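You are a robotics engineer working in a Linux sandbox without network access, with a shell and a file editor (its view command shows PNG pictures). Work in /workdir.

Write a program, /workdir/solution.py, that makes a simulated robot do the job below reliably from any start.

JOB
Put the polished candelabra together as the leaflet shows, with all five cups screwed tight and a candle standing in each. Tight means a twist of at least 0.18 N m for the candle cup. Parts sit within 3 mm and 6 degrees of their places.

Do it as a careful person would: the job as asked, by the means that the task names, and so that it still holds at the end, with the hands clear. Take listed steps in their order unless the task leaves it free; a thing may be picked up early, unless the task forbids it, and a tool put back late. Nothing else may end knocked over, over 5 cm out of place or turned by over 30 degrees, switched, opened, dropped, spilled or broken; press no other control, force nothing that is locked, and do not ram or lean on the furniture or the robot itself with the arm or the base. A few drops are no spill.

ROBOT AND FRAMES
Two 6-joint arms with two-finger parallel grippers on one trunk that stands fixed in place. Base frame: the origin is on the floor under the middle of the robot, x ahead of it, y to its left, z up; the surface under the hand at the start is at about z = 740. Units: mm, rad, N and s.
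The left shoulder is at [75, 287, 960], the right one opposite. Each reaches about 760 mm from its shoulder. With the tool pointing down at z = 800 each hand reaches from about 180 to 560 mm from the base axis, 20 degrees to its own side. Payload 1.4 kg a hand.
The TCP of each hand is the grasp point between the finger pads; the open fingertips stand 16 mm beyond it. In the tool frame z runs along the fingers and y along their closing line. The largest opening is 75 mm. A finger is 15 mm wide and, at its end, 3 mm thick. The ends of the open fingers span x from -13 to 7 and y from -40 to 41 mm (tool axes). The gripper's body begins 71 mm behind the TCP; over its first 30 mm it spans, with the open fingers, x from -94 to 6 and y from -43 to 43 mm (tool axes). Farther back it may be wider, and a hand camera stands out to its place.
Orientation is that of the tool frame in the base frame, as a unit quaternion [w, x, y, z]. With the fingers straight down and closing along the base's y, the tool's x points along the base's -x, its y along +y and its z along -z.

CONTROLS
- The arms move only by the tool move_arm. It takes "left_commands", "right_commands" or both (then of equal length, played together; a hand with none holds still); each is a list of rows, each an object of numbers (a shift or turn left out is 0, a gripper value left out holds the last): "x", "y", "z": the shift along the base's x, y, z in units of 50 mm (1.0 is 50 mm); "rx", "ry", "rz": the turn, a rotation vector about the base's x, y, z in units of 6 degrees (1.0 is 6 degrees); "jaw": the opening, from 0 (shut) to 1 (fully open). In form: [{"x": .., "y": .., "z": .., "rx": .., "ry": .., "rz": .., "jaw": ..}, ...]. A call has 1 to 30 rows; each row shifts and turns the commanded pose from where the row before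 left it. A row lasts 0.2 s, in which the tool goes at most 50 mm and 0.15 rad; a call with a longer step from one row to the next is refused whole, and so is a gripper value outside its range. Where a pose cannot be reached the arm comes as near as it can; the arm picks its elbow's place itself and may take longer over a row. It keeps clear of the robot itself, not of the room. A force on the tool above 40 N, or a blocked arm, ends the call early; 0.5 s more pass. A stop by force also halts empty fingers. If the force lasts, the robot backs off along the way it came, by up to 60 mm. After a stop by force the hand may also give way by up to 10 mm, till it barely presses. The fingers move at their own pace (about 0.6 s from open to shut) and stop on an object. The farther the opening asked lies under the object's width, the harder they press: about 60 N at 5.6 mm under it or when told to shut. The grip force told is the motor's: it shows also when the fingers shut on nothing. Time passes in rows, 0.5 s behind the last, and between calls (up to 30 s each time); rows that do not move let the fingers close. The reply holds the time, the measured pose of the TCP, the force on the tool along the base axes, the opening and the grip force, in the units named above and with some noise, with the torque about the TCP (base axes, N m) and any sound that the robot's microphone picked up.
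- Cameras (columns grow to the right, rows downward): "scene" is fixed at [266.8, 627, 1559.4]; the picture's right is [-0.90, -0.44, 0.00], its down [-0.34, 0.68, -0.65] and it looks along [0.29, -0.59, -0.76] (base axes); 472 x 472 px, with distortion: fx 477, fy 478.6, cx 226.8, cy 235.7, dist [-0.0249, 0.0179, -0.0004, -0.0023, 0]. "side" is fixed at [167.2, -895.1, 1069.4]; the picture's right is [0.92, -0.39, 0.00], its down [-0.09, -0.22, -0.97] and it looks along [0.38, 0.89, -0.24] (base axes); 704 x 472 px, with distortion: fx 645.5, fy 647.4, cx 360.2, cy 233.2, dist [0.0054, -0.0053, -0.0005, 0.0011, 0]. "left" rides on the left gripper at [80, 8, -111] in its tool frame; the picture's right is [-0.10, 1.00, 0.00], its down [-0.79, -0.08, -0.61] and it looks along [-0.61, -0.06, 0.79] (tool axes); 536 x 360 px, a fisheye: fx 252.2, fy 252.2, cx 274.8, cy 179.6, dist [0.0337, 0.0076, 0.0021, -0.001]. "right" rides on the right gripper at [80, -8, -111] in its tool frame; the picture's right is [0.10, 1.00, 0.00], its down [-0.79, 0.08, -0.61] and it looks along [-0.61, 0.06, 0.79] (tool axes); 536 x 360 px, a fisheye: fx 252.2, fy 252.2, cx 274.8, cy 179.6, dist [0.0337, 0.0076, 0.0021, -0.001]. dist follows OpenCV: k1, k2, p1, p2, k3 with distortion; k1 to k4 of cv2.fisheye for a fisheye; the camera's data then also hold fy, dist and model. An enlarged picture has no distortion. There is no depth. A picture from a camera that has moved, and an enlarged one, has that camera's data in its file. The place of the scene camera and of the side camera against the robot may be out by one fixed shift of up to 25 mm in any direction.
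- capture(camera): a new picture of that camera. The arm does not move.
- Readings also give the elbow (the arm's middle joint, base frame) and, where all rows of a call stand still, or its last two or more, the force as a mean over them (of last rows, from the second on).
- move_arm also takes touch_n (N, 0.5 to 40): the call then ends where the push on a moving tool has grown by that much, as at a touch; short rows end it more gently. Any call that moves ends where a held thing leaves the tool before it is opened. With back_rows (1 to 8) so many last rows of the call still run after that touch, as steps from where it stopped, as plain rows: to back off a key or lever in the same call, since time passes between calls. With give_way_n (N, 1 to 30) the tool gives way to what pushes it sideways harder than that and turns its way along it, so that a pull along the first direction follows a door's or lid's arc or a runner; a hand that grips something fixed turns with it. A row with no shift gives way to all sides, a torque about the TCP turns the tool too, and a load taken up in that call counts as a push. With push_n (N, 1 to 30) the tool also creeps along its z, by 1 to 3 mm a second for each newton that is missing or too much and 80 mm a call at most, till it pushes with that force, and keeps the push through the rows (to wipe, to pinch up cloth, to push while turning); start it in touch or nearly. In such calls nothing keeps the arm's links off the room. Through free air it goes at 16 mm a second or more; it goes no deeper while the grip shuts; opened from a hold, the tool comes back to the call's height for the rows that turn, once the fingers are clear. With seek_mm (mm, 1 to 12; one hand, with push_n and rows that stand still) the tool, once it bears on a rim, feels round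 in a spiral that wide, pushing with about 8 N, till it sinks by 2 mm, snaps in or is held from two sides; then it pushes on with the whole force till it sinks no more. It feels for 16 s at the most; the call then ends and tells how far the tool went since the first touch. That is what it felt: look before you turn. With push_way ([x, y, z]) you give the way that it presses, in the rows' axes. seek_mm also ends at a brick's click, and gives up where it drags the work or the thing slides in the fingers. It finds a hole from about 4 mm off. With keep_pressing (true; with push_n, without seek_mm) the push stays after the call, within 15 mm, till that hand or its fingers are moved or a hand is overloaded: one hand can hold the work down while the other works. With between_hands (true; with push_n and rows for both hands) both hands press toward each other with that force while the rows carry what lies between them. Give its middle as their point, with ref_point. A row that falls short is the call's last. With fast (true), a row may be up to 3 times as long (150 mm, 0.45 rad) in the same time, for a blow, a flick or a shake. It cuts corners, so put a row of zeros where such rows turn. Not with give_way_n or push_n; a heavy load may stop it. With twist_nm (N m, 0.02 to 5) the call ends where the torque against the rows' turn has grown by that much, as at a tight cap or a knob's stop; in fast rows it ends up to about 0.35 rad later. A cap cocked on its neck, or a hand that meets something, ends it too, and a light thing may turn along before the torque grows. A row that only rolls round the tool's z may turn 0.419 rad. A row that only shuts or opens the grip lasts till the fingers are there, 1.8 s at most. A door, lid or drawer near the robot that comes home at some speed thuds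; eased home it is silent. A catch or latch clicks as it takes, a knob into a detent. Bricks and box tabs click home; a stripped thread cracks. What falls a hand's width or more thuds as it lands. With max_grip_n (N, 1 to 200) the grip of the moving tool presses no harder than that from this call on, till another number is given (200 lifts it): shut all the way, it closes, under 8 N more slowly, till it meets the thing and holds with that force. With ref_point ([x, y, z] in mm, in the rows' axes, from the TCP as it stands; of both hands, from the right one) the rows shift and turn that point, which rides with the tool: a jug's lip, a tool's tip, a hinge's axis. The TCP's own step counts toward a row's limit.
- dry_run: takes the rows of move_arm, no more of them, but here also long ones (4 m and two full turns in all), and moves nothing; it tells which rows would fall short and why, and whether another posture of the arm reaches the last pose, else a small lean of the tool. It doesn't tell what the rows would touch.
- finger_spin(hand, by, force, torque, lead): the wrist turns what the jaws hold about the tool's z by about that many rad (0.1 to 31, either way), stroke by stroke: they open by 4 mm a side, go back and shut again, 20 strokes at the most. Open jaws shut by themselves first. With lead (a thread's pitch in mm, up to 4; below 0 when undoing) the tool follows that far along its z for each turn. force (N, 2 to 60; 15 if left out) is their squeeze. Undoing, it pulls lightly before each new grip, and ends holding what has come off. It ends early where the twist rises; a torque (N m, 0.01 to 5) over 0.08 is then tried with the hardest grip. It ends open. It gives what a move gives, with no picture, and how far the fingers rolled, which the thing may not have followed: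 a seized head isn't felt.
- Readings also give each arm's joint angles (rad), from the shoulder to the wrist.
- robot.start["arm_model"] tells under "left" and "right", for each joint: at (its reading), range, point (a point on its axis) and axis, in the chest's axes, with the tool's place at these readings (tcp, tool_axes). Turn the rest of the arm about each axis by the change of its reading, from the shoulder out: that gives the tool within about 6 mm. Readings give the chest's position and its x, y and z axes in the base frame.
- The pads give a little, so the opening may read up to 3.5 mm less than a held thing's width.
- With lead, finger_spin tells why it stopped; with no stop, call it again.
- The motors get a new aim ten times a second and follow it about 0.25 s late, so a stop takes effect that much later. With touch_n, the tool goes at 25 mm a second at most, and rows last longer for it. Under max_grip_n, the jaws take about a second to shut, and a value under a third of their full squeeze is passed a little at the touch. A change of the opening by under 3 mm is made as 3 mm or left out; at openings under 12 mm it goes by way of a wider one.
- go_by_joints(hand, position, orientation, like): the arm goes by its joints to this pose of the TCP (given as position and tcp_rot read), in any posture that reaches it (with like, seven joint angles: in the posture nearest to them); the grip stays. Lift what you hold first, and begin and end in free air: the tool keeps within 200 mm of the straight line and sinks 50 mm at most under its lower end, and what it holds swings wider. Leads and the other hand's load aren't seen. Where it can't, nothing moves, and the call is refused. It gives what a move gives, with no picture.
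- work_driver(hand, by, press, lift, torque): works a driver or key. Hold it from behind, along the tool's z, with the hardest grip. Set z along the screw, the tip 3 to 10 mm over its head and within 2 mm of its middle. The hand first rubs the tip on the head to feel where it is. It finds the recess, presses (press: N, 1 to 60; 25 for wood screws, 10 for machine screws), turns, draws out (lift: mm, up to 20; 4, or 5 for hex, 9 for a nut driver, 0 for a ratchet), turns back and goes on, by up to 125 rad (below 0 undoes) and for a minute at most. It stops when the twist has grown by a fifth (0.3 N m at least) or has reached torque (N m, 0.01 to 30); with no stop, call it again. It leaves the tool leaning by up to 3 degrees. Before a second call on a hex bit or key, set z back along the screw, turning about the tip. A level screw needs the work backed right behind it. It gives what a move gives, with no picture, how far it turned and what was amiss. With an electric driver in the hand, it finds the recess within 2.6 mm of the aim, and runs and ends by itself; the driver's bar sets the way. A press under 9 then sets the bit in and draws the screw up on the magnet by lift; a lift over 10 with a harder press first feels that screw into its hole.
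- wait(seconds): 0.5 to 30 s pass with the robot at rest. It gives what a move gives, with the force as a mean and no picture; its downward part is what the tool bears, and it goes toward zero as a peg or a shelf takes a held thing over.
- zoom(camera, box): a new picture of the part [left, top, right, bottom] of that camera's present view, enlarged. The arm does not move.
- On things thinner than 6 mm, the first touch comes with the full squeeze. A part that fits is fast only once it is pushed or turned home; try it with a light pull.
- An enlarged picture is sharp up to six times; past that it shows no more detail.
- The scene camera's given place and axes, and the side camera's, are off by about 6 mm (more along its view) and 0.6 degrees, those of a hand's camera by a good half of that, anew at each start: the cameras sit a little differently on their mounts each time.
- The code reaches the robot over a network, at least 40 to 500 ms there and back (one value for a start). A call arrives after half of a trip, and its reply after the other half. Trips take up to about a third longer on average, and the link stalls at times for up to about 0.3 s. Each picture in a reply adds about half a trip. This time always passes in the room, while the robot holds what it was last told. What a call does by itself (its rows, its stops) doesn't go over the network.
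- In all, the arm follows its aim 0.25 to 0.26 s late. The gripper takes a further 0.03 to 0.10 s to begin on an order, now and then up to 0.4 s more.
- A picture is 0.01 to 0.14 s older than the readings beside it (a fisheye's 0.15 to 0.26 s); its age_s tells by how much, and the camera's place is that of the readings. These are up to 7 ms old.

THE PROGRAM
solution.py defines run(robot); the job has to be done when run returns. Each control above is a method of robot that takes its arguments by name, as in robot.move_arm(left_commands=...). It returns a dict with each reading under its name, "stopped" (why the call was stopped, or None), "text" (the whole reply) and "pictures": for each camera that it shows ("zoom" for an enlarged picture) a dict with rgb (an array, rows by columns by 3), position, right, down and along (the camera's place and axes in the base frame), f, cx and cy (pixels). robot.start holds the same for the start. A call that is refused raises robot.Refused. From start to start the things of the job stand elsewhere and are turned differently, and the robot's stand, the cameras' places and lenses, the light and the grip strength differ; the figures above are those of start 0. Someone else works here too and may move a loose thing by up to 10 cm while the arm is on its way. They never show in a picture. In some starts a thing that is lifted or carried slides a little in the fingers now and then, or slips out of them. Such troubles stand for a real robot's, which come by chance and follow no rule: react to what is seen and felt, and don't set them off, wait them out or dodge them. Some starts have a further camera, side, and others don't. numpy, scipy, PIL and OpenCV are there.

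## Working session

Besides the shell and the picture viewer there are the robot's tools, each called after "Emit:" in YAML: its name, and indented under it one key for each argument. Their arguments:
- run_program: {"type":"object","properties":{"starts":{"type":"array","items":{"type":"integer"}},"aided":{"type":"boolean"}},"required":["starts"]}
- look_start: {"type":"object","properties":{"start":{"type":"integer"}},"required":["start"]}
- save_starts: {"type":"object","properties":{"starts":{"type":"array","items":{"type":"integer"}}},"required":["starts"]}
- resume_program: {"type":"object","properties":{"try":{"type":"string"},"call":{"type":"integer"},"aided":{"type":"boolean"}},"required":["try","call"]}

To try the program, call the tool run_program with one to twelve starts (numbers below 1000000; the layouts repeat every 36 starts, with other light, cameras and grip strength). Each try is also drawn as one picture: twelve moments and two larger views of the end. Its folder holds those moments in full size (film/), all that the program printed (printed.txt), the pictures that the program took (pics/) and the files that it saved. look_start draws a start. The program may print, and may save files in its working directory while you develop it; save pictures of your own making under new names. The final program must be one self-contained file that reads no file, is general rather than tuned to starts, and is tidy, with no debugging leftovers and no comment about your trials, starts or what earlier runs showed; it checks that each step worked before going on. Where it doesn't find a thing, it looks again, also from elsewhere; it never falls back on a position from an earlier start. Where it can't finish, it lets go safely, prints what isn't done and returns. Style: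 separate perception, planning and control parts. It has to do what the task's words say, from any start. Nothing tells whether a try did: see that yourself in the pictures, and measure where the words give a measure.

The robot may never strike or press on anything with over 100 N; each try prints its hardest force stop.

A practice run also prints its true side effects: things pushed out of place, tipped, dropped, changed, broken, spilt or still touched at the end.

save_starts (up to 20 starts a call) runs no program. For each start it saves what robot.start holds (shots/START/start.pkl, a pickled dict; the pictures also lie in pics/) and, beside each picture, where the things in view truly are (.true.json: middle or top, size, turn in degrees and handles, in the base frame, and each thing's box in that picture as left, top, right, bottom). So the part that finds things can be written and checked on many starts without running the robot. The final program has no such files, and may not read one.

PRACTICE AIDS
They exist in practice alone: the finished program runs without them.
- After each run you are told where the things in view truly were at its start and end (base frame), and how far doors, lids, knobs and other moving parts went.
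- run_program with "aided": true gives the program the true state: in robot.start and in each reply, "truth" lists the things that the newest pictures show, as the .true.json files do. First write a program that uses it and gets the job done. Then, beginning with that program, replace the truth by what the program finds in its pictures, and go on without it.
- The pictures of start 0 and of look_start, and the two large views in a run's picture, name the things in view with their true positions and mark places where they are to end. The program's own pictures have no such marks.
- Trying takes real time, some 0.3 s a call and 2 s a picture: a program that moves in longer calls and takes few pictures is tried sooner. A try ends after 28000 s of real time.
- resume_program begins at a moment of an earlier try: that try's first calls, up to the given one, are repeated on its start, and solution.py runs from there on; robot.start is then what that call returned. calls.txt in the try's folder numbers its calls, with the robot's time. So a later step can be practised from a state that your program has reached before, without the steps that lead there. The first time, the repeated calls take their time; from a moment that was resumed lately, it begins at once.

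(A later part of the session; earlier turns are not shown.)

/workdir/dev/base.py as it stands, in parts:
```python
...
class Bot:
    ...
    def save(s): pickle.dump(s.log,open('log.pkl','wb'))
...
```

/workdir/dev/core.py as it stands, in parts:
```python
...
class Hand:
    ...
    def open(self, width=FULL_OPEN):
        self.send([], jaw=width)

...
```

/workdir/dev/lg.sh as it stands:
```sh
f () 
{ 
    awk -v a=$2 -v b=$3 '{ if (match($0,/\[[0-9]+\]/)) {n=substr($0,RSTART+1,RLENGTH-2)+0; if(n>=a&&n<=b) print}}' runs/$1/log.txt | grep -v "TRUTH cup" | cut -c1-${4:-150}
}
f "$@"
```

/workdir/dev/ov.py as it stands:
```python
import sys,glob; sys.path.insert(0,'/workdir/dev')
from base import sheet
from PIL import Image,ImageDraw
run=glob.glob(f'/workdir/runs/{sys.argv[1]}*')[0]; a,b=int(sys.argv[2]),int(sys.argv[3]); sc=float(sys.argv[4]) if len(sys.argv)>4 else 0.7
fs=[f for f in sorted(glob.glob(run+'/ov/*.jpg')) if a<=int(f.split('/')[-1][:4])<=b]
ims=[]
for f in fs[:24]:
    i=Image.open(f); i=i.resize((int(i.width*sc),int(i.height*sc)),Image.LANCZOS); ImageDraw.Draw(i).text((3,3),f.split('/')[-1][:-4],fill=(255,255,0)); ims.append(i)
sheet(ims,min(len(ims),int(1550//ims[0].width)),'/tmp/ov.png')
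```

```bash
cd /workdir; bash dev/lg.sh 026_start83 367 372 150 | sed 's/  */ /g'| head; bash dev/lg.sh 026_start83 400 408 150 | sed 's/  */ /g'| head -8; python3 dev/ov.py 026_start83 370 371 0.6; cp /tmp/ov.png /tmp/ov1.png; ls runs/026_start83/film | tail -3; python3 -c "
from PIL import Image; import glob
a=Image.open('/tmp/ov1.png');b=Image.open(sorted(glob.glob('/workdir/runs/026_start83/film/*'))[-1]).convert('RGB');c=Image.new('RGB',(a.width+b.width,max(a.height,b.height)));c.paste(a,(0,0));c.paste(b,(a.width,0));c.thumbnail((1400,900));c.save('/tmp/ov.png')"; grep -E "INJECT candle|FOUND candle" runs/026_start83/log.txt | head -4; bash dev/lg.sh 026_start78 530 545 150 | sed 's/  */ /g' | grep -v score | head
```

```text
 [368] right pan f=1069 score 0.73 n=685 chi=4.9 d=[ 1.2 -1.3 1.9] [-0.2 0.1 0. ]
 [368] took pan right pitch 30/30 w 47.0 in hand [-1.71 -0.05 13.95] axis [0.01 0.01 1. ]
 [370] right pan f=1103 score 0.76 n=684 chi=0.6 d=[ 0.2 0.2 -0.1] [ 0.1 -0.1 -0. ]
 [371] scene MISS foot+5 f=2352 score 0.05 n=242 chi=2.1 d=[3.8 0.6 0. ] [-0. 0. -0.]
 [371] TROUBLE Trouble('the foot is not where it was')
 [372] FIND foot [290.32 1.36 740. ]
 [402] right pan f=1112 score 0.70 n=684 chi=0.4 d=[ 0.1 0.1 -0. ] [ 0.1 -0.1 0. ]
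 [403] right foot+5 f=256 score 0.69 n=633 chi=1.9 d=[ 0.5 -0.7 -0.7] [-0. 0. 0.1]
 [405] scene MISS pan+6 f=2612 score 0.34 rest 0.06/187 n=395 chi=1.1 d=[-0.5 -0.4 -0.1] [-0. 0. 0.]
 [406] right pan+6 f=753 score 0.65 rest 0.63/427 n=859 chi=1.4 d=[ 0.1 0.1 -0.1] [ 0.1 -0.1 -0. ]
09_1382s.png
10_1710s.png
11_2006s.png
  [937] INJECT candle from [ 627.04 -121.29  801.05] rise 52
  [971] FOUND candle [717.36 124.76 752.75] [-0.91  0.41  0.  ] 
  [1027] INJECT candle from [ 626.31 -171.04  803.89] rise 54
  [1036] FOUND candle [701.86 -96.19 754.08] [ 0.28 -0.96 -0.03] 
 [540] took pan left pitch 40/37 w 48.2 in hand [ 2.11 0.01 19.96] axis [-0.04 0.05 1. ]
 [540] TROUBLE Trouble('there is no clear way')
```

View /tmp/ov.png

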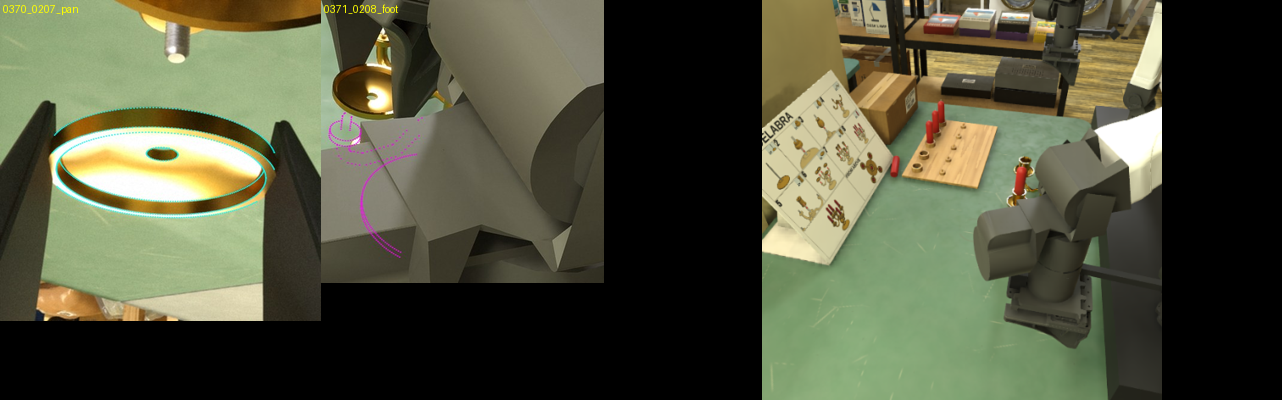

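```bash
cd /workdir && wc -l dev/src/*.py && cat solution.py
```

```text
   127 dev/src/a_geometry.py
   254 dev/src/b_shapes.py
   761 dev/src/c_perception.py
   442 dev/src/d_planning.py
   205 dev/src/e_control.py
   497 dev/src/f_job.py
  2286 total
import sys; sys.path.insert(0,'/workdir/dev')
from slips import *
def run(robot):
    inject({'candle':0.5,'foot':0.15})
    devrun(robot,noside=start_no()%2==1)
```

```bash
cd /workdir && cat dev/src/f_job.py
```

```text
class Finder:
    """Finds the parts at first, and again if one has been moved or dropped."""

    # What each hand looks for first, and from where: x, y, z, yaw and pitch as for a station.
    SIDES = {"right": ["tray"], "left": ["foot", "cross", "baluster", "collar", "sleeve"]}
    VIEWPOINTS = [(310, 250, 950, 0, 25), (320, 170, 950, -50, 15), (330, 330, 935, 25, 10)]
    AREA, TILE = np.array([(170, -580), (760, 520)]), 135

    def __init__(self, scene, mover):
        self.scene, self.mover = scene, mover
        self.parts = {kind: scene.add(kind, None, pose(), STILL)
                      for kinds in self.SIDES.values() for kind in kinds}
        for part in self.parts.values():
            part.lost = True
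        for kind, (y, z) in TRAY_ROWS.items():
            for x in TRAY_COLUMNS:
                scene.add(kind, self.parts["tray"], pose(at=(x, y, z)), sigmas(0.4, 0.05, 0.004))

    def cameras(self):
        """The cameras that may show the work as the hands now stand."""
        busy = self.mover.busy
        return ([self.scene.cameras[busy.side]] if busy else []) + self.scene.fixed

    def survey(self):
        """Find all things. Seeing them from several places also tells how each arm is off."""
        for side, kinds in self.SIDES.items():
            hand, camera = self.scene.hands[side], self.scene.cameras[side]
            self.scene.look(camera, [hand.fingers])
            for viewpoint in self.VIEWPOINTS:
                self.mover.travel(hand, self.mover.station(hand, *viewpoint))
                self.discover(camera, [self.parts[kind] for kind in kinds])
        self.mover.park()
        for camera in self.scene.fixed:
            self.discover(camera, self.parts.values())
        self.recover()

    def discover(self, camera, things):
        """Fit all that is known to a new picture; then look closely at, or for, some things."""
        scene, view = self.scene, self.scene.picture(camera)
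        if scene.known():
            scene.observe(camera, view, scene.known())
        for thing in things:
            if thing.lost:
                search = scene.search(camera, view, self.AREA)
                scene.identify(camera, thing, likeliest(search.standing(thing.kind, pose())))
            else:
                scene.look(camera, scene.family(thing))

    def recover(self):
        """Find all that is lost. If what a thing rested on has gone too, that comes first."""
        for thing in self.scene.things:
            if thing.lost:
                base = thing.base()
                if base is not thing and not any(self.scene.see(camera, base, sigmas(4, 0, 0))
                                                 for camera in self.cameras()):
                    self.find(base)
                self.find(thing)

    def find(self, thing):
        """Search for a thing at its haunts, and standing or fallen on the table and the tray."""
        scene, last = self.scene, thing.world()
        scene.lay(thing, last, 40)
        thing.lost = True
        for camera, middle in self.looks(last[:3, 3]):
            area = middle - self.TILE, middle + self.TILE
            poses = [T for T in [last] + thing.haunts if max(abs(T[:2, 3] - middle)) < self.TILE]
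            view = scene.overview(camera, area)
            if view is not None:
                search = scene.search(camera, view, area)
                poses += likeliest(search.standing(thing.kind, last) + search.fallen(thing.kind))
            scene.identify(camera, thing, poses, again=True)
            if not thing.lost:
                break
        else:
            raise Hopeless(f"the {thing.kind} is nowhere to be seen")
        if np.linalg.norm(thing.at() - last[:3, 3]) > 15:
            thing.tried = []
        if thing.seat and thing.seat.bears(within=7):
            thing.seat.fill(thing.seat.gap())

    def looks(self, point):
        """One camera after another, and the middle of the tile that it is to search.

        The tile round the point comes first, from several sides; then the whole table.
        """
        low, high = self.AREA[0] + self.TILE, self.AREA[1] - self.TILE
        near = np.clip(point[:2], low, high)
        tiles = sorted((np.array([x, y]) for x in (low[0], 540) for y in np.linspace(
            low[1], high[1], 5)), key=lambda tile: np.linalg.norm(tile - near))
        yield from ((camera, near) for camera in self.views(np.r_[near, TABLE]))
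        self.mover.park()
        for tile in [near] + tiles:
            yield from ((camera, tile) for camera in self.scene.fixed)
        for tile in tiles:
            yield from ((camera, tile) for camera in self.look_down(np.r_[tile, TABLE], 0))

    def views(self, point):
        """Cameras to look at a point with: as they stand, then brought over it from three sides."""
        yield from self.cameras()
        for aside in (0, 1, -1):
            yield from self.look_down(point, aside)

    def look_down(self, point, aside):
        """Bring the camera of the nearest hand that can get there over a point."""
        for hand in by_distance(self.scene.hands.values(), point):
            goal = vantage(hand, point, aside, Obstacles(self.scene, hand.held))
            if goal is not None:
                try:
                    self.mover.travel(hand, goal)
                    return [self.scene.cameras[hand.side]]
                except Trouble:
                    self.mover.back_off()
        return []


class Handler:
    """Takes things, puts them down, and lowers them onto their seats."""

    SLIDE = np.array([4, 0.2, 4, 0.02, 0.12, 0.03])
    TRIES_PER_HOLD = 4

    def __init__(self, scene, mover, finder):
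        self.scene, self.mover, self.finder = scene, mover, finder
        self.hands = list(scene.hands.values())
        self.work_spot, self.tries = None, 0

    def look(self, hand, things, points=None, slack=None):
        return self.scene.look(self.scene.cameras[hand.side], things, points, slack)

    def see(self, hand, thing, slack):
        return self.scene.see(self.scene.cameras[hand.side], thing, slack)

    def stack(self):
        return self.scene.family(self.finder.parts["foot"])

    def stack_slack(self):
        """The foot may have been pushed along, and the cross turned on its rod."""
        return {thing: sigmas(3, 0, 0) if thing.kind == "foot" else sigmas(0, 0, 0.01, 0.12)
                for thing in self.stack() if thing.kind in ("foot", "cross")}

    def take(self, thing, seat):
        """Get a thing into a hand, held to suit its seat. Gives the hand and its yaw there."""
        for _ in range(8):
            self.finder.recover()
            obstacles = Obstacles(self.scene, thing)
            holder = next((hand for hand in self.hands if hand.held), None)
            if holder and holder.held is thing and self.tries < self.TRIES_PER_HOLD:
                yaw = plan_put(holder, seat, upright_pitch(holder.hold()), obstacles)[1]
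                if yaw is not None:
                    self.tries += 1
                    return holder, yaw
            plan = (not holder and is_upright(thing.world())
                    and plan_take(self.hands, thing.world(), seat, obstacles, thing.tried))
            if holder:
                self.put_aside(holder)
            elif plan:
                self.pick_up(thing, *plan)
            else:
                self.rescue(thing, seat, obstacles)
        raise Trouble(f"the {thing.kind} cannot be held as it has to be")

    def grasp(self, thing, hand, pitch, yaw):
        """Come down over a thing, looking at it on the way, and shut the fingers on it."""
        grip = GRIPS[thing.kind]
        spin = 0.1 * (thing.kind == "cross" or not is_upright(thing.world()))

        def over(height):
            T = grip.tool(thing.world(), yaw, pitch, self.scene.level(thing.at()))
            return shifted(T, height * UP)

        thing.tried.append(yaw)
        self.mover.travel(hand, over(grip.hover), jaw=grip.opening)
        thing.loosen(sigmas(0.5, 0, 0))
        if not self.see(hand, thing, sigmas(5, 0, 0, spin)):
            lose(thing, "is not where it was")
        hand.settle(over(grip.hover), within=2.5)
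        hand.lower(over(2), step=5, force=20)
        if not self.see(hand, thing, sigmas(3, 0, 0)):
            lose(thing, "is not where it was")
        if hand.pose()[2, 3] > over(7)[2, 3]:
            raise Trouble(f"the hand does not get down to the {thing.kind}")
        hand.settle(over(0), within=0.8)
        thing.haunts = [thing.world()]
        self.close_on(hand, thing)
        thing.tried = []

    def close_on(self, hand, thing):
        hand.shut(GRIPS[thing.kind].force)
        if not hand.holds(thing.kind):
            lose(thing, "is not between the fingers")
        thing.hand_over(hand.fingers)
        thing.set_offset(1, 0.0, 0.15)
        hand.held = thing

    def pick_up(self, thing, hand, pitch, yaw):
        self.grasp(thing, hand, pitch, yaw)
        self.tries = 0
        thing.loosen([0.4, 0.1, 0.3, 0.008, 0.015, 0.01])
        top = shifted(hand.pose(), GRIPS[thing.kind].lift * UP)
        hand.move(top, step=10)
        self.mover.check_hold(hand)
        hand.settle(top, within=2.5, tries=2)
        self.look_at_held(hand)

    def look_at_held(self, hand):
        self.mover.check_hold(hand)
        hand.held.loosen(self.SLIDE / 20)
        if not self.see(hand, hand.held, self.SLIDE):
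            self.see(hand, hand.held, 3 * self.SLIDE)

    def set_down(self, hand, place):
        """Put the held thing on the table in this pose, let go, and see how it comes to rest."""
        thing, grip = hand.held, GRIPS[hand.held.kind]

        def over(height):
            return shifted(kept_above(place @ inverse(hand.hold()), TABLE), height * UP)

        self.mover.travel(hand, over(15))
        self.look_at_held(hand)
        hand.settle(over(5), within=1.5)
        hand.move(shifted(hand.pose(), -(5 + grip.sag) * UP), step=2)
        hand.held, T = None, thing.world()
        standing = pose(turn(heading(T[:3, 0]) * UP), np.r_[T[:2, 3], TABLE])
        self.scene.lay(thing, standing if is_upright(T) else T, 3)
        hand.open()
        hand.move(shifted(hand.pose(), (grip.hover + grip.sag) * UP), step=20)
        thing.lost = not (is_upright(T) and any(self.scene.see(camera, thing, sigmas(8, 0, 0))
                                                for camera in self.finder.cameras()))

    def free_spots(self, thing, obstacles):
        return free_spots(self.scene, thing.at(), self.work_spot, obstacles)

    def put_aside(self, hand):
        self.look_at_held(hand)
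        obstacles = Obstacles(self.scene, hand.held)
        place = plan_aside(hand, self.free_spots(hand.held, obstacles), obstacles)
        if place is None:
            raise Trouble(f"there is no room to put the {hand.held.kind} down")
        self.set_down(hand, place)

    def rescue(self, thing, seat, obstacles):
        """Stand a fallen thing up, or bring one that is hard to get at into the open."""
        plan = plan_rescue(self.hands, thing, seat, self.free_spots(thing, obstacles), obstacles)
        if plan is None:
            lose(thing, "lies so that no hand can stand it up")
        hand, pitch, yaw, place = plan
        self.pick_up(thing, hand, pitch, yaw)
        self.tries = self.TRIES_PER_HOLD
        self.set_down(hand, place)

    def align(self, hand, seat, yaw):
        """Bring the held thing right over its seat. Gives the tool's pose for any height."""
        thing, stack = hand.held, self.stack()

        def over(height):
            return hand.carrying(seat.point(height), seat.bearer.axis(), yaw)

        self.mover.travel(hand, over(seat.entry + 18))
        thing.haunts = thing.haunts[:1] + seat.landings(thing)
        self.look_at_held(hand)
        if not any(self.scene.look(camera, stack, slack=self.stack_slack())
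                   for camera in self.finder.cameras()):
            lose(stack[0], "is not where it was")
        hand.move(over(seat.entry + 4), step=10)
        mouth = seat.point(seat.entry + HUB_BOTTOM * (thing.kind == "cross"))
        near = mouth + box((-25, 25), (-25, 25), (-25, 25))
        for camera in self.scene.fixed:
            self.scene.look(camera, [thing] + stack, near)
        for _ in range(5):
            self.mover.check_hold(hand)
            fit = self.look(hand, [thing] + stack, near, {thing: self.SLIDE})
            if fit is None or not fit.shows(*stack):
                raise Trouble(f"the place of the {thing.kind} does not show")
            if (np.linalg.norm(seat.offset(thing)[:2]) < 0.6
                    and hand.miss(over(seat.entry + 3)) < 1.2):
                break
            hand.settle(over(seat.entry + 3), within=0.4, tries=3)
        return over

    def insert(self, seat):
        """Take a seat's thing and lower it onto that. Gives the hand, which still holds it."""
        thing = seat.thing
        hand, yaw = self.take(thing, seat)
        over = self.align(hand, seat, yaw)

        def sink(height, short):
            here = seat.offset(thing)[2]
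            hand.lower(shifted(hand.pose(), (height - here) * seat.bearer.axis()), 2.5, force=12)
            self.mover.check_hold(hand)
            if seat.offset(thing)[2] > height + short:
                raise Trouble(f"the {thing.kind} does not go down")

        if seat.entry > 30:
            sink(seat.entry - 25, short=7)
            hand.lower(over(5), step=5, force=15)
        sink(seat.rest - 2, short=5)
        return hand

    def leave_on(self, hand, seat, height=0.0):
        """From now on the held thing counts as resting on its seat."""
        hand.held = None
        seat.fill(height)
        for frame, sigma in self.stack_slack().items():
            frame.loosen(sigma / 10)

    def withdraw(self, hand, seat):
        """Open, rise clear of the thing on a seat, and see that it sits there."""
        grip = GRIPS[seat.kind]
        rise = seat.entry + 18 if seat.kind in STACK else grip.hover - 8
        hand.move(shifted(hand.pose(), rise * UP), step=20, jaw=grip.opening)
        self.confirm(seat)

    def confirm(self, seat):
        thing = seat.thing
        points = thing.centre() + 1.6 * (thing.cloud() - thing.centre())
        slack = {**self.stack_slack(), thing: sigmas(1.5, 4, 0.06)}
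        for camera in self.finder.views(thing.centre()):
            fit = self.scene.look(camera, self.stack(), points, slack)
            if fit and fit.shows(thing) and seat.bears(within=2.5):
                return
        lose(thing, "does not sit in its place")


# ======================================================================================
# The job
# ======================================================================================

class Job:
    """The leaflet's steps. Each can be begun anew from wherever trouble has left it."""

    TRIES = 10
    TIGHT_ENOUGH, TIGHT_AIM = 0.24, 0.30

    def __init__(self, robot):
        link, belief = Link(robot), Belief()
        self.scene = Scene(link, belief, {side: Hand(link, belief, side)
                                          for side in ("left", "right")})
        self.mover = Mover(self.scene)
        self.finder = Finder(self.scene, self.mover)
        self.handler = Handler(self.scene, self.mover, self.finder)
        self.foot, self.cross = self.finder.parts["foot"], self.finder.parts["cross"]

    def attempt(self, step, *arguments):
        """Do a step; after trouble, back off and try it again."""
        for left in reversed(range(self.TRIES)):
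            try:
                return step(*arguments)
            except Trouble as trouble:
                self.mover.back_off()
                if not left or isinstance(trouble, Hopeless):
                    raise

    def loose_things(self):
        stack = self.handler.stack()
        return [thing for thing in self.scene.things if thing not in stack]

    def stand_foot(self):
        """Stand the foot where both hands can work over it, unless it is still there."""
        handler, foot = self.handler, self.foot
        self.finder.recover()
        if (handler.work_spot is not None and foot.parent is None
                and np.linalg.norm(foot.at() - handler.work_spot) < 20):
            return
        handler.work_spot = spot = work_spot(self.loose_things(), handler.hands)
        table = Frame(self.scene.belief, None, pose(), STILL)
        seat = Seat("foot", table, spot, GRIPS["foot"].hover - 18)
        hand, yaw = handler.take(foot, seat)
        handler.set_down(hand, hand.carrying(spot, UP, yaw) @ hand.hold())
        self.finder.recover()

    def prepare(self, seat):
        """Find what is lost, and choose the thing for a seat."""
        self.finder.recover()
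        if seat.thing is None:
            seat.thing = min((thing for thing in self.loose_things() if thing.kind == seat.kind),
                             key=lambda thing: np.linalg.norm(thing.at() - self.foot.at()))
            seat.thing.seat = seat
        if self.cross.parent is not self.foot:
            self.stand_foot()

    def mount(self, seat):
        self.prepare(seat)
        if not seat.filled():
            hand = self.handler.insert(seat)
            self.handler.leave_on(hand, seat)
            self.handler.withdraw(hand, seat)

    def check(self, seat):
        """See once more that a thing sits on its seat; if it does not, it is put there."""
        if seat.filled() and seat.thing in self.scene.known():
            self.handler.confirm(seat)
        self.mount(seat)

    def screw_on(self, seat):
        """Set a cup on its stud and turn it tight. Once it is on, it is never lifted again."""
        self.prepare(seat)
        hand = self.grip_again(seat) if seat.filled() else self.handler.insert(seat)
        try:
            self.turn_home(hand, seat)
        finally:
            if hand.held:
                self.handler.leave_on(hand, seat, seat.gap())
        self.handler.withdraw(hand, seat)

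    def grip_again(self, seat):
        for hand in by_distance(self.handler.hands, seat.point()):
            pitch, low, high = plan_strokes(hand, seat, Obstacles(self.scene, seat.thing))
            if high - low > 1:
                self.handler.grasp(seat.thing, hand, pitch, (low + high) / 2)
                return hand
        raise Hopeless("no hand can turn the cup")

    def turn_home(self, hand, seat):
        handler, cup, grip = self.handler, seat.thing, GRIPS["cup"]
        pitch, low, high = plan_strokes(hand, seat, Obstacles(self.scene, cup))
        if high - low < 0.5:
            raise Trouble("the hand has no room to turn the cup")
        idle = [0.07]
        for _ in range(int(45 / (high - low))):
            angle = min(0.0, low - hand.yaw())
            if not hand.move(*hand.arc(cup.at(), seat.bearer.axis(), angle), twist_nm=0.12):
                idle.append(hand.value("torque")[2])
            elif self.tighten(hand, seat, low, np.median(idle)):
                return handler.leave_on(hand, seat)
            handler.leave_on(hand, seat, seat.gap())
            hand.move(*hand.arc(cup.at(), seat.bearer.axis(), high - hand.yaw()), jaw=grip.opening)
            handler.look(hand, handler.stack(), cup.cloud(), handler.stack_slack())
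            hand.settle(grip.tool(cup.world(), high, pitch), within=1.0)
            handler.close_on(hand, cup)
        raise Trouble("the cup does not get tight")

    def tighten(self, hand, seat, low, idle):
        """Turn on in small steps, pressing so that the foot stays put, and read the twist.

        idle is what the wrist reads when the cup turns freely. Tells if the cup is tight.
        """
        hand.shut(45)
        twists = [0.0]
        while hand.yaw() > low and len(twists) < 14:
            goal = turned_about(hand.pose(), hand.held.at(), -0.07 * seat.bearer.axis())
            hand.move(shifted(goal, -0.5 * UP))
            twists.append(hand.value("torque")[2] - idle)
            if min(twists[-2:]) > self.TIGHT_AIM:
                return True
            if len(twists) > 6 and max(twists[-3:]) < 0.08:
                return False
        return len(twists) > 10 and np.median(twists[-4:]) > self.TIGHT_ENOUGH

    def studs(self, kind, above, rest=0.0):
        """Seats on the five studs: the middle one, then those of the arms, the farthest first."""
        entry = ARM_STUD_TOP - ARM_SEAT - above
        arms = [Seat(kind, self.cross, ARM_RADIUS * flat(quarter) + (ARM_SEAT + above) * UP,
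                     entry, rest) for quarter in QUARTERS]
        root = self.scene.hands["right"].frame.chain.root
        arms.sort(key=lambda seat: -np.linalg.norm(seat.point() - root))
        return [Seat(kind, self.foot, (STACK_TOP + above) * UP, entry, rest)] + arms

    def steps(self):
        """The steps in the leaflet's order: a name, a method and its arguments."""
        yield "finding the parts", self.finder.survey
        yield "standing the foot", self.stand_foot
        for kind, height in STACK.items():
            entry = ROD_TOP - height - HUB_BOTTOM * (kind == "cross")
            yield f"the {kind}", self.mount, Seat(kind, self.foot, height * UP, entry)
        for k, seat in enumerate(self.studs("pan", 0)):
            yield f"pan {k + 1} of 5", self.mount, seat
        # The middle cup comes first because it clamps the cross.
        cups = self.studs("cup", PAN_FLOOR, rest=3.5)
        for k, seat in enumerate(cups):
            yield f"cup {k + 1} of 5", self.screw_on, seat
        candles = [Seat("candle", seat.thing, CUP_FLOOR * UP, CUP_RIM - CUP_FLOOR)
                   for seat in cups[1:] + cups[:1]]
        for k, seat in enumerate(candles):
            yield f"candle {k + 1} of 5", self.mount, seat
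        for k, seat in enumerate(candles):
            yield f"checking candle {k + 1} of 5", self.check, seat
        yield "moving the hands clear", self.mover.park

    def let_go(self):
        """Put down what is held and move the hands clear, as far as that can be done."""
        with suppress(Trouble):
            for hand in self.handler.hands:
                if hand.held:
                    self.handler.put_aside(hand)
            self.mover.park()


def run(robot):
    job = Job(robot)
    for name, *step in job.steps():
        try:
            job.attempt(*step)
        except Trouble as trouble:
            job.let_go()
            print(f"Not done: {name} and all that follows, because {trouble}.")
            return
    print("The candelabra is put together.")
```

```bash
cd /workdir && cat dev/src/d_planning.py
```

```text
# ======================================================================================
# Planning: reach, clearance, grasps and paths
# ======================================================================================

MOVING_JOINTS = [0, 1, 3, 4, 5, 6]
FAR_SIDE = 740.0
FINGERTIP = 16.0


class Chain:
    """The kinematics of one arm."""

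    def __init__(self, start, side):
        model, chest = start["arm_model"][side], np.array(start["chest position"])
        self.zero = np.array(model["at"])[MOVING_JOINTS]
        self.limits = np.array(model["range"])[MOVING_JOINTS]
        self.points = np.array(model["point"])[MOVING_JOINTS] + chest
        self.axes = unit(np.array(model["axis"])[MOVING_JOINTS])
        self.skews = np.array([skew(axis) for axis in self.axes])
        axes = Rotation.from_matrix(np.array(model["tool_axes"]).T).as_matrix()
        self.tool = pose(axes, np.array(model["tcp"]) + chest)
        self.root = self.points[0]

    def links(self, joints):
        """The tool's pose, and a point and the direction of each joint's axis."""
        angles = (joints - self.zero)[:, None, None]
        turns = (np.eye(3) + np.sin(angles) * self.skews
                 + (1 - np.cos(angles)) * (self.skews @ self.skews))
        R, t = np.eye(3), np.zeros(3)
        points, axes = np.empty((6, 3)), np.empty((6, 3))
        for k in range(6):
            points[k], axes[k] = R @ self.points[k] + t, R @ self.axes[k]
            R = R @ turns[k]
            t = points[k] - R @ self.points[k]
        return pose(R, t) @ self.tool, points, axes

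    def jacobian(self, joints):
        T, points, axes = self.links(joints)
        return T, np.vstack([np.cross(axes, T[:3, 3] - points).T, axes.T])

    def solve(self, goal, joints):
        """The joints for a pose, found from those given, and by how much they miss it."""
        size = np.array([1, 1, 1, 200, 200, 200])
        for _ in range(16):
            T, J = self.jacobian(joints)
            miss, J = twist_between(T, goal) * size, J * size[:, None]
            if np.linalg.norm(miss) < 0.02:
                break
            step = np.linalg.solve(J.T @ J + 9 * np.eye(6), J.T @ miss)
            joints = joints + step * min(1, 0.6 / np.abs(step).max())
            joints[2] = max(joints[2], 0.25)
        joints = np.r_[joints[:5], wrap(joints[5])]
        return joints, np.linalg.norm(miss)

    def ease(self, joints):
        """How far, in rad, the arm is from a joint's end or from being stretched out."""
        return min((joints - self.limits[:, 0]).min(), (self.limits[:, 1] - joints).min(),
                   (joints[2] - 0.4) / 2)

    def bearing(self, point):
        return heading(point - self.root)

    def yaw(self, T):
        """The yaw of a tool's pose, counted the way round that the wrist can turn."""
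        bearing = self.bearing(T[:3, 3])
        return bearing + wrap(tool_yaw(T) - bearing)

    def blend(self, A, B, share):
        """A pose part way from A to B."""
        swing = (self.yaw(B) - self.yaw(A)) * UP
        lean = turn_vector(turn(-swing) @ B[:3, :3] @ A[:3, :3].T)
        return pose(turn(share * swing) @ turn(share * lean) @ A[:3, :3],
                    A[:3, 3] + share * (B[:3, 3] - A[:3, 3]))

    def between(self, A, B, step):
        """Poses after A, up to and with B."""
        twist = twist_between(A, B)
        angle = max(abs(self.yaw(B) - self.yaw(A)), np.linalg.norm(twist[3:]))
        count = int(max(np.linalg.norm(twist[:3]), 120 * angle) / step) + 1
        return [self.blend(A, B, (k + 1) / count) for k in range(count)]


def reach(hand, poses):
    """The least ease of an arm over some true poses; negative if one is out of reach."""
    frame, least = hand.frame, np.inf
    joints, read, true = frame.joints, frame.read, frame.world()
    for T in poses:
        for _ in range(2):
            read = twisted(T, twist_between(true, read))
            joints, miss = frame.chain.solve(read, joints)
            if miss > 1:
                return -1.0
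            true = frame.true_of(read, joints)
        least = min(least, frame.chain.ease(joints))
        if least < 0:
            break
    return least


def by_distance(hands, point):
    return sorted(hands, key=lambda hand: np.linalg.norm(point - hand.frame.chain.root))


class Obstacles:
    """The table, the robot's stand, and all things but one with what rests on it."""

    def __init__(self, scene, but=None):
        self.level = scene.level
        apart = scene.family(but) if but else []
        self.points = np.vstack([thing.cloud() for thing in scene.things if thing not in apart]
                                + [np.zeros((1, 3))])
        self.load = np.vstack([thing.cloud()[::3] for thing in apart] + [np.zeros((0, 3))])
        self.tree = cKDTree(self.points)

    def room(self, points):
        stand = np.maximum(points[:, 0] - STAND_FRONT, points[:, 2] - STAND_TOP)
        return min((points[:, 2] - self.level(points)).min(), stand.min(),
                   FAR_SIDE - points[:, 0].max())

    def to_points(self, points):
        return min(self.room(points), self.tree.query(points, distance_upper_bound=40)[0].min())

    def to_hand(self, T, width, tips=True):
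        """Distance from a gripper. Without tips, the fingers' ends may come down to the table."""
        blocks = [(block, 0) for block in PALM_BLOCKS + CAMERA_BLOCKS]
        blocks += [(block, side * width / 2) for side in (1, -1) for block in FINGER_BLOCKS[side]]
        corners = np.vstack([block.cloud + [0, y, 0] for block, y in blocks])
        least = self.room(to_world(T, corners if tips else corners[corners[:, 2] < 0]))
        local = to_local(T, self.points)
        local = local[(np.abs(local - [5, 0, -110]) < [135, 90, 155]).all(1)]
        if len(local):
            least = min(least, *(block.distance(local - [0, y, 0]).min() for block, y in blocks))
        return least

    def around(self, hand, T, width):
        """Distance from a hand, and from what it holds, if the tool were at this pose."""
        gap = self.to_hand(T, width)
        if hand.held:
            gap = min(gap, self.to_points(to_world(T @ inverse(hand.pose()), self.load)))
        return gap


def ways_between(chain, start, goal):
    """Ways over two via poses, best first: short ones that do not travel below their higher end."""
    low, high = sorted((start[2, 3], goal[2, 3]))
    ways = [[start, goal]]
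    for shares in ((0, 1), (0, 0.6), (0.4, 1), (0.3, 0.7)):
        vias = [chain.blend(start, goal, share) for share in shares]
        for height in [high, *(low + np.arange(0, 241, 20))]:
            for aside in (0, -60, -120, 60):
                ways.append([start] + [
                    shifted(T, max(0, height - T[2, 3]) * UP
                            + (0 < share < 1) * aside * flat(chain.bearing(T[:3, 3])))
                    for T, share in zip(vias, shares)] + [goal])

    def cost(way):
        places = np.array([T[:3, 3] for T in way])
        legs, depths = np.diff(places, axis=0), np.maximum(high - places[:, 2], 0)
        return (np.linalg.norm(legs, axis=1).sum()
                + np.linalg.norm(legs[:, :2], axis=1) @ (depths[1:] + depths[:-1]) / 150)

    return sorted(ways, key=cost)


def route(hand, goal, width, obstacles):
    """Poses that take a hand, and what it holds, to a goal on a clear way; None if none is."""
    chain, start = hand.frame.chain, hand.pose()
    ends = [(T[:3, 3], obstacles.around(hand, T, width) - 1.5) for T in (start, goal)]

    def clear(T, margin):
        near_ends = [gap + 0.15 * np.linalg.norm(T[:3, 3] - end) for end, gap in ends]
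        return obstacles.around(hand, T, width) > min(margin, *near_ends)

    ways = ways_between(chain, start, goal)
    for margin in (14, 5):
        for way in ways:
            legs = [leg for leg in zip(way, way[1:]) if not np.allclose(*leg)]
            poses = [T for A, B in legs for T in chain.between(A, B, 15)]
            if (reach(hand, way[1:-1]) > 0.02
                    and all(clear(T, margin) for T in poses[1::2] + poses[::2])
                    and reach(hand, poses[::3]) > 0.01):
                return [T for A, B in legs for T in chain.between(A, B, 30)]
    return None


def vantage(hand, point, aside, obstacles):
    """A pose from which a hand's camera looks down on a point, swung aside by an angle."""
    for pitch in np.arange(0, 46, 15) * DEG:
        for distance in (190, 240, 290):
            R = tool_axes(hand.frame.chain.bearing(point) + aside, pitch)
            T = pose(R, point - distance * R[:, 2])
            if reach(hand, [T]) > 0.08 and obstacles.around(hand, T, FULL_OPEN) > 20:
                return T
    return None


def kept_above(T, level):
    """A tool's pose, raised if need be so that the fingertips stay just above a level."""
    lowest = to_world(T, [(7, 0, FINGERTIP), (-5.5, 0, FINGERTIP)])[:, 2].min()
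    return shifted(T, max(0, level + 1.5 - lowest) * UP)


class Grip:
    """How one kind of thing is taken.

    tip: where on its axis the fingers end; pitches: the tool's leans that suit it, the best
    first; width, force: of the hold; lift: how far up it is free of what it stands in;
    hover: how far up the fingers are clear of it; sag: how far its weight bends the arm down.
    If it has fallen over, it is taken at its waist and swung by an angle after which it comes
    to rest a quarter turn on.
    """

    def __init__(self, tip, pitches, width, force, lift, hover, sag=1, waist=None, swing=82):
        self.tip, self.pitches, self.sag = tip, np.array(pitches) * DEG, sag
        self.width, self.force, self.lift, self.hover = width, force, lift, hover
        self.waist, self.swing = waist, swing * DEG
        self.opening = min(FULL_OPEN, max(width + 16, 36))

    def tool(self, place, yaw, pitch, level=TABLE):
        """The tool's pose on a thing that has this pose, with the fingers above a level."""
        R = tool_axes(yaw, pitch)
        if is_upright(place):
            T = pose(R, place[:3, 3] + self.tip * UP - FINGERTIP * R[:, 2])
        else:
            T = pose(R, to_world(place, self.waist * UP) - FINGERTIP / 2 * R[:, 2])
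        return kept_above(T, level)


# Collar and baluster need a negative pitch, so that the rod passes in front of the palm.
GRIPS = {
    "foot": Grip(98, (25, 35, 45, 55), 7.5, 60, 8, 65, sag=7),
    "collar": Grip(3, (-13,), 35.5, 25, 15, 35, waist=5),
    "baluster": Grip(6, (-12,), 40, 30, 15, 50, waist=16, swing=90),
    "cross": Grip(27, (15, 25, 35, 45), 29, 50, 15, 35, sag=3),
    "sleeve": Grip(8, (0, 15, 30), 22.5, 20, 15, 42, waist=19),
    "pan": Grip(0, (20, 30, 40), 48, 15, 16, 30, waist=7, swing=97),
    "cup": Grip(16, (15, 25), 27, 25, 15, 35, waist=23),
    "candle": Grip(52, (25, 35, 45), 21, 14, 22, 50, waist=46, swing=90),
}
WRIST_YAWS = np.array(sorted(np.arange(-105, 106, 10) * DEG, key=abs))
QUARTERS = np.arange(4) * np.pi / 2


class Seat:
    """Where a thing belongs on its bearer.

    It meets its pin or hole entry mm above that, and goes down without turning to rest mm above.
    """

    def __init__(self, kind, bearer, place, entry, rest=0.0):
        self.kind, self.bearer, self.place = kind, bearer, np.array(place, float)
        self.entry, self.rest = entry, rest
        self.thing = None

    def point(self, height=0.0):
        return to_world(self.bearer.world(), self.place + height * UP)

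    def offset(self, thing):
        return to_local(self.bearer.world(), thing.at()) - self.place

    def filled(self):
        return self.thing is not None and self.thing.parent is self.bearer

    def fill(self, height):
        """From now on its thing counts as resting on this seat, so many mm short of home."""
        yaw = heading(self.thing.world()[:3, 0] @ self.bearer.world()[:3, :3])
        self.thing.attach(self.bearer, pose(turn(yaw * UP), self.place + height * UP),
                          sigmas(0.3, 0.4, 0.006, 0.03 * (self.kind == "cross")))

    def bears(self, within):
        """Whether its thing is believed to sit upright on this seat, give or take so many mm."""
        offset = self.offset(self.thing)
        return (max(np.linalg.norm(offset[:2]), abs(offset[2])) < within
                and angle_between(self.thing.axis(), UP) < 5 * DEG)

    def gap(self):
        """How far its thing has yet to be screwed down."""
        return np.clip(self.offset(self.thing)[2], 0, 1.3 * self.rest)

    def landings(self, thing):
        """The poses in which a thing may end if it falls from right above this seat."""
        R = turn(heading(thing.world()[:3, 0]) * UP)
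        heights = {self.rest, self.entry, max(self.rest, self.entry - ROD_THREAD)}
        return [pose(R, self.point(height)) for height in sorted(heights)]


def best_yaw(hand, grip, place, pitch, rise, obstacles, yaws=None, tried=()):
    """How well at best a hand goes up and down over a thing's place, and with which yaw."""
    bearing, level = hand.frame.chain.bearing(place[:3, 3]), obstacles.level(place[:3, 3])
    options = []
    for yaw in bearing + WRIST_YAWS if yaws is None else yaws:
        T = grip.tool(place, yaw, pitch, level)
        poses = [shifted(T, height * UP) for height in (0, rise / 2, rise)]
        gap = min(obstacles.to_hand(T, grip.opening, tips=False) for T in poses)
        if gap > 1.5:
            failed = sum(abs(wrap(yaw - old)) < 0.6 for old in tried)
            options.append((min(gap, 14) / 14 - 0.15 * abs(wrap(yaw - bearing)) - 0.3 * failed,
                            yaw, poses))
    best = (-np.inf, None)
    for worth, yaw, poses in sorted(options, key=lambda option: -option[0]):
        if worth > best[0]:
            ease = reach(hand, poses[::-2])
            worth -= 4 * max(0, 0.2 - ease)
            if ease > 0.03 and worth > best[0]:
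                best = (worth, yaw)
    return best


def plan_put(hand, seat, pitch, obstacles):
    """How well, and with which yaw, a hand lowers a thing onto a seat.

    The cross is held between two arms and put on with its arms aslant, clear of the stand.
    """
    return best_yaw(hand, GRIPS[seat.kind], pose(at=seat.point()), pitch, seat.entry + 18,
                    obstacles, QUARTERS if seat.kind == "cross" else None)


def plan_take(hands, place, seat, obstacles, tried=()):
    """The hand, pitch and yaw with which a standing thing is best taken for a seat, or None."""
    grip = GRIPS[seat.kind]
    yaws = heading(place[:3, 0]) + np.pi / 4 + QUARTERS if seat.kind == "cross" else None
    best, plan = -np.inf, None
    for far, hand in enumerate(by_distance(hands, place[:3, 3])):
        for rank, pitch in enumerate(grip.pitches):
            cost = 0.15 * rank + 0.3 * far
            if best > 0.9 - cost:
                break
            take, yaw = best_yaw(hand, grip, place, pitch, grip.hover, obstacles, yaws, tried)
            if take - cost > best:
                worth = min(take, plan_put(hand, seat, pitch, obstacles)[0]) - cost
                if worth > best:
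                    best, plan = worth, (hand, pitch, yaw)
    return plan


def free_spots(scene, near, work_spot, obstacles):
    """A few places on the table, clear of all things, the work and each other; nearest first."""
    spots = scene.grid((230, -450), (570, 450), 20).reshape(-1, 3)
    gaps = cKDTree(obstacles.points[:, :2]).query(spots[:, :2])[0]
    spots = spots[(spots[:, 2] == TABLE) & (gaps > 60)
                  & (np.linalg.norm(spots - work_spot, axis=1) > 180)]
    chosen = []
    for spot in spots[np.argsort(np.linalg.norm(spots - near, axis=1))]:
        if all(np.linalg.norm(spot - other) > 70 for other in chosen):
            chosen.append(spot)
    return chosen[:8]


def set_downs(hand, kind, hold, pitch, spots, obstacles):
    """The poses in which a hand, with this pitch, can put a thing down on one of the spots.

    hold is the thing's pose in the tool. If need be, it is let go a little above the table.
    """
    for drop, spot, swing in product((0, 8, 28), spots, WRIST_YAWS[::3]):
        R = tool_axes(hand.frame.chain.bearing(spot) + swing, pitch) @ hold[:3, :3]
        place = shifted(resting(kind, R), spot + drop * UP)
        low = place @ inverse(hold)
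        high = shifted(low, 50 * UP)
        if (obstacles.tree.query(to_world(place, SHAPES[kind].cloud[::5]))[0].min() > 20
                and obstacles.to_hand(low, FULL_OPEN, tips=False) > 5
                and obstacles.to_hand(high, FULL_OPEN) > 10 and reach(hand, [high, low]) > 0.1):
            yield place


def plan_aside(hand, spots, obstacles):
    """The pose in which a hand puts down what it holds, upright if it can; or None."""
    return next((place for pitch in (upright_pitch(hand.hold()), 0.0)
                 for place in set_downs(hand, hand.held.kind, hand.hold(), pitch, spots,
                                        obstacles)), None)


def moves(hands, kind, place, pitches, spots, obstacles):
    """Ways to move a thing to one of the spots: a hand, its pitch and yaw, and the new pose.

    pitches are pairs, for taking and for setting down; a fallen thing is swung toward upright by
    their difference.
    """
    grip, level = GRIPS[kind], obstacles.level(place[:3, 3])
    for hand, (first, last) in product(by_distance(hands, place[:3, 3]), pitches):
        yaws = None
        if abs(place[2, 2]) < 0.7:
            yaws = [heading(place[:3, 2]) + spin for spin, way in ((0, 1), (np.pi, -1))
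                    if way * (last - first) >= 0]
        elif kind == "cross":
            yaws = heading(place[:3, 0]) + np.pi / 4 + QUARTERS
        yaw = best_yaw(hand, grip, place, first, grip.hover, obstacles, yaws)[1]
        if yaw is not None:
            hold = inverse(grip.tool(place, yaw, first, level)) @ place
            for goal in set_downs(hand, kind, hold, last, spots, obstacles):
                yield hand, first, yaw, goal


def plan_rescue(hands, thing, seat, spots, obstacles):
    """A move that brings a thing nearer to standing where it can be taken for its seat."""
    kind, place, grip = thing.kind, thing.world(), GRIPS[thing.kind]
    swings = [(pitch, pitch - np.sign(pitch) * grip.swing)
              for pitch in np.array([50, -28, 44, -36]) * DEG]
    carries = [(pitch, pitch) for pitch in np.array([15, 0, 30, 45, -13]) * DEG]

    def swung(start):
        return next(moves(hands, kind, start, swings, spots, obstacles), None)

    def carried(then):
        return next((move for move in islice(moves(hands, kind, place, carries, spots, obstacles),
                                             24) if then(move[-1])), None)

    if is_upright(place):
        return carried(lambda goal: plan_take(hands, goal, seat, obstacles))
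    return (swung(place) or carried(swung)) if grip.waist else None


def plan_strokes(hand, seat, obstacles):
    """The pitch, and the widest span of yaws, with which a hand can turn a cup on its seat."""
    grip, best = GRIPS["cup"], (0.0, 0.0, 0.0)
    yaws = hand.frame.chain.bearing(seat.point()) + np.arange(-120, 121, 6) * DEG
    for pitch in grip.pitches:
        first = None
        for yaw in yaws:
            T = grip.tool(pose(at=seat.point()), yaw, pitch)
            if obstacles.to_hand(T, grip.opening) < 4 or reach(hand, [T]) < 0.08:
                first = None
            elif first is None:
                first = yaw
            elif yaw - first > best[2] - best[1]:
                best = (pitch, first, yaw)
        if best[2] - best[1] > np.pi:
            break
    return best


def work_spot(things, hands):
    """A place on the table, clear of these things, that both hands reach with fingers down."""
    grid = np.mgrid[275:360:5.0, -120:160:5.0].reshape(2, -1).T
    berth = {"collar": 90, "baluster": 100, "sleeve": 130, "cross": 200, "cup": 140, "pan": 140,
             "candle": 140}
    margins = [np.linalg.norm(grid - t.at()[:2], axis=1) - berth[t.kind]
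               for t in things if t.kind in berth]
    margins += [412 - np.linalg.norm(grid - hand.frame.chain.root[:2], axis=1) for hand in hands]
    margins.append(2 * (grid[:, 0] - 270))
    return np.r_[grid[np.min(margins, axis=0).argmax()], TABLE]
```

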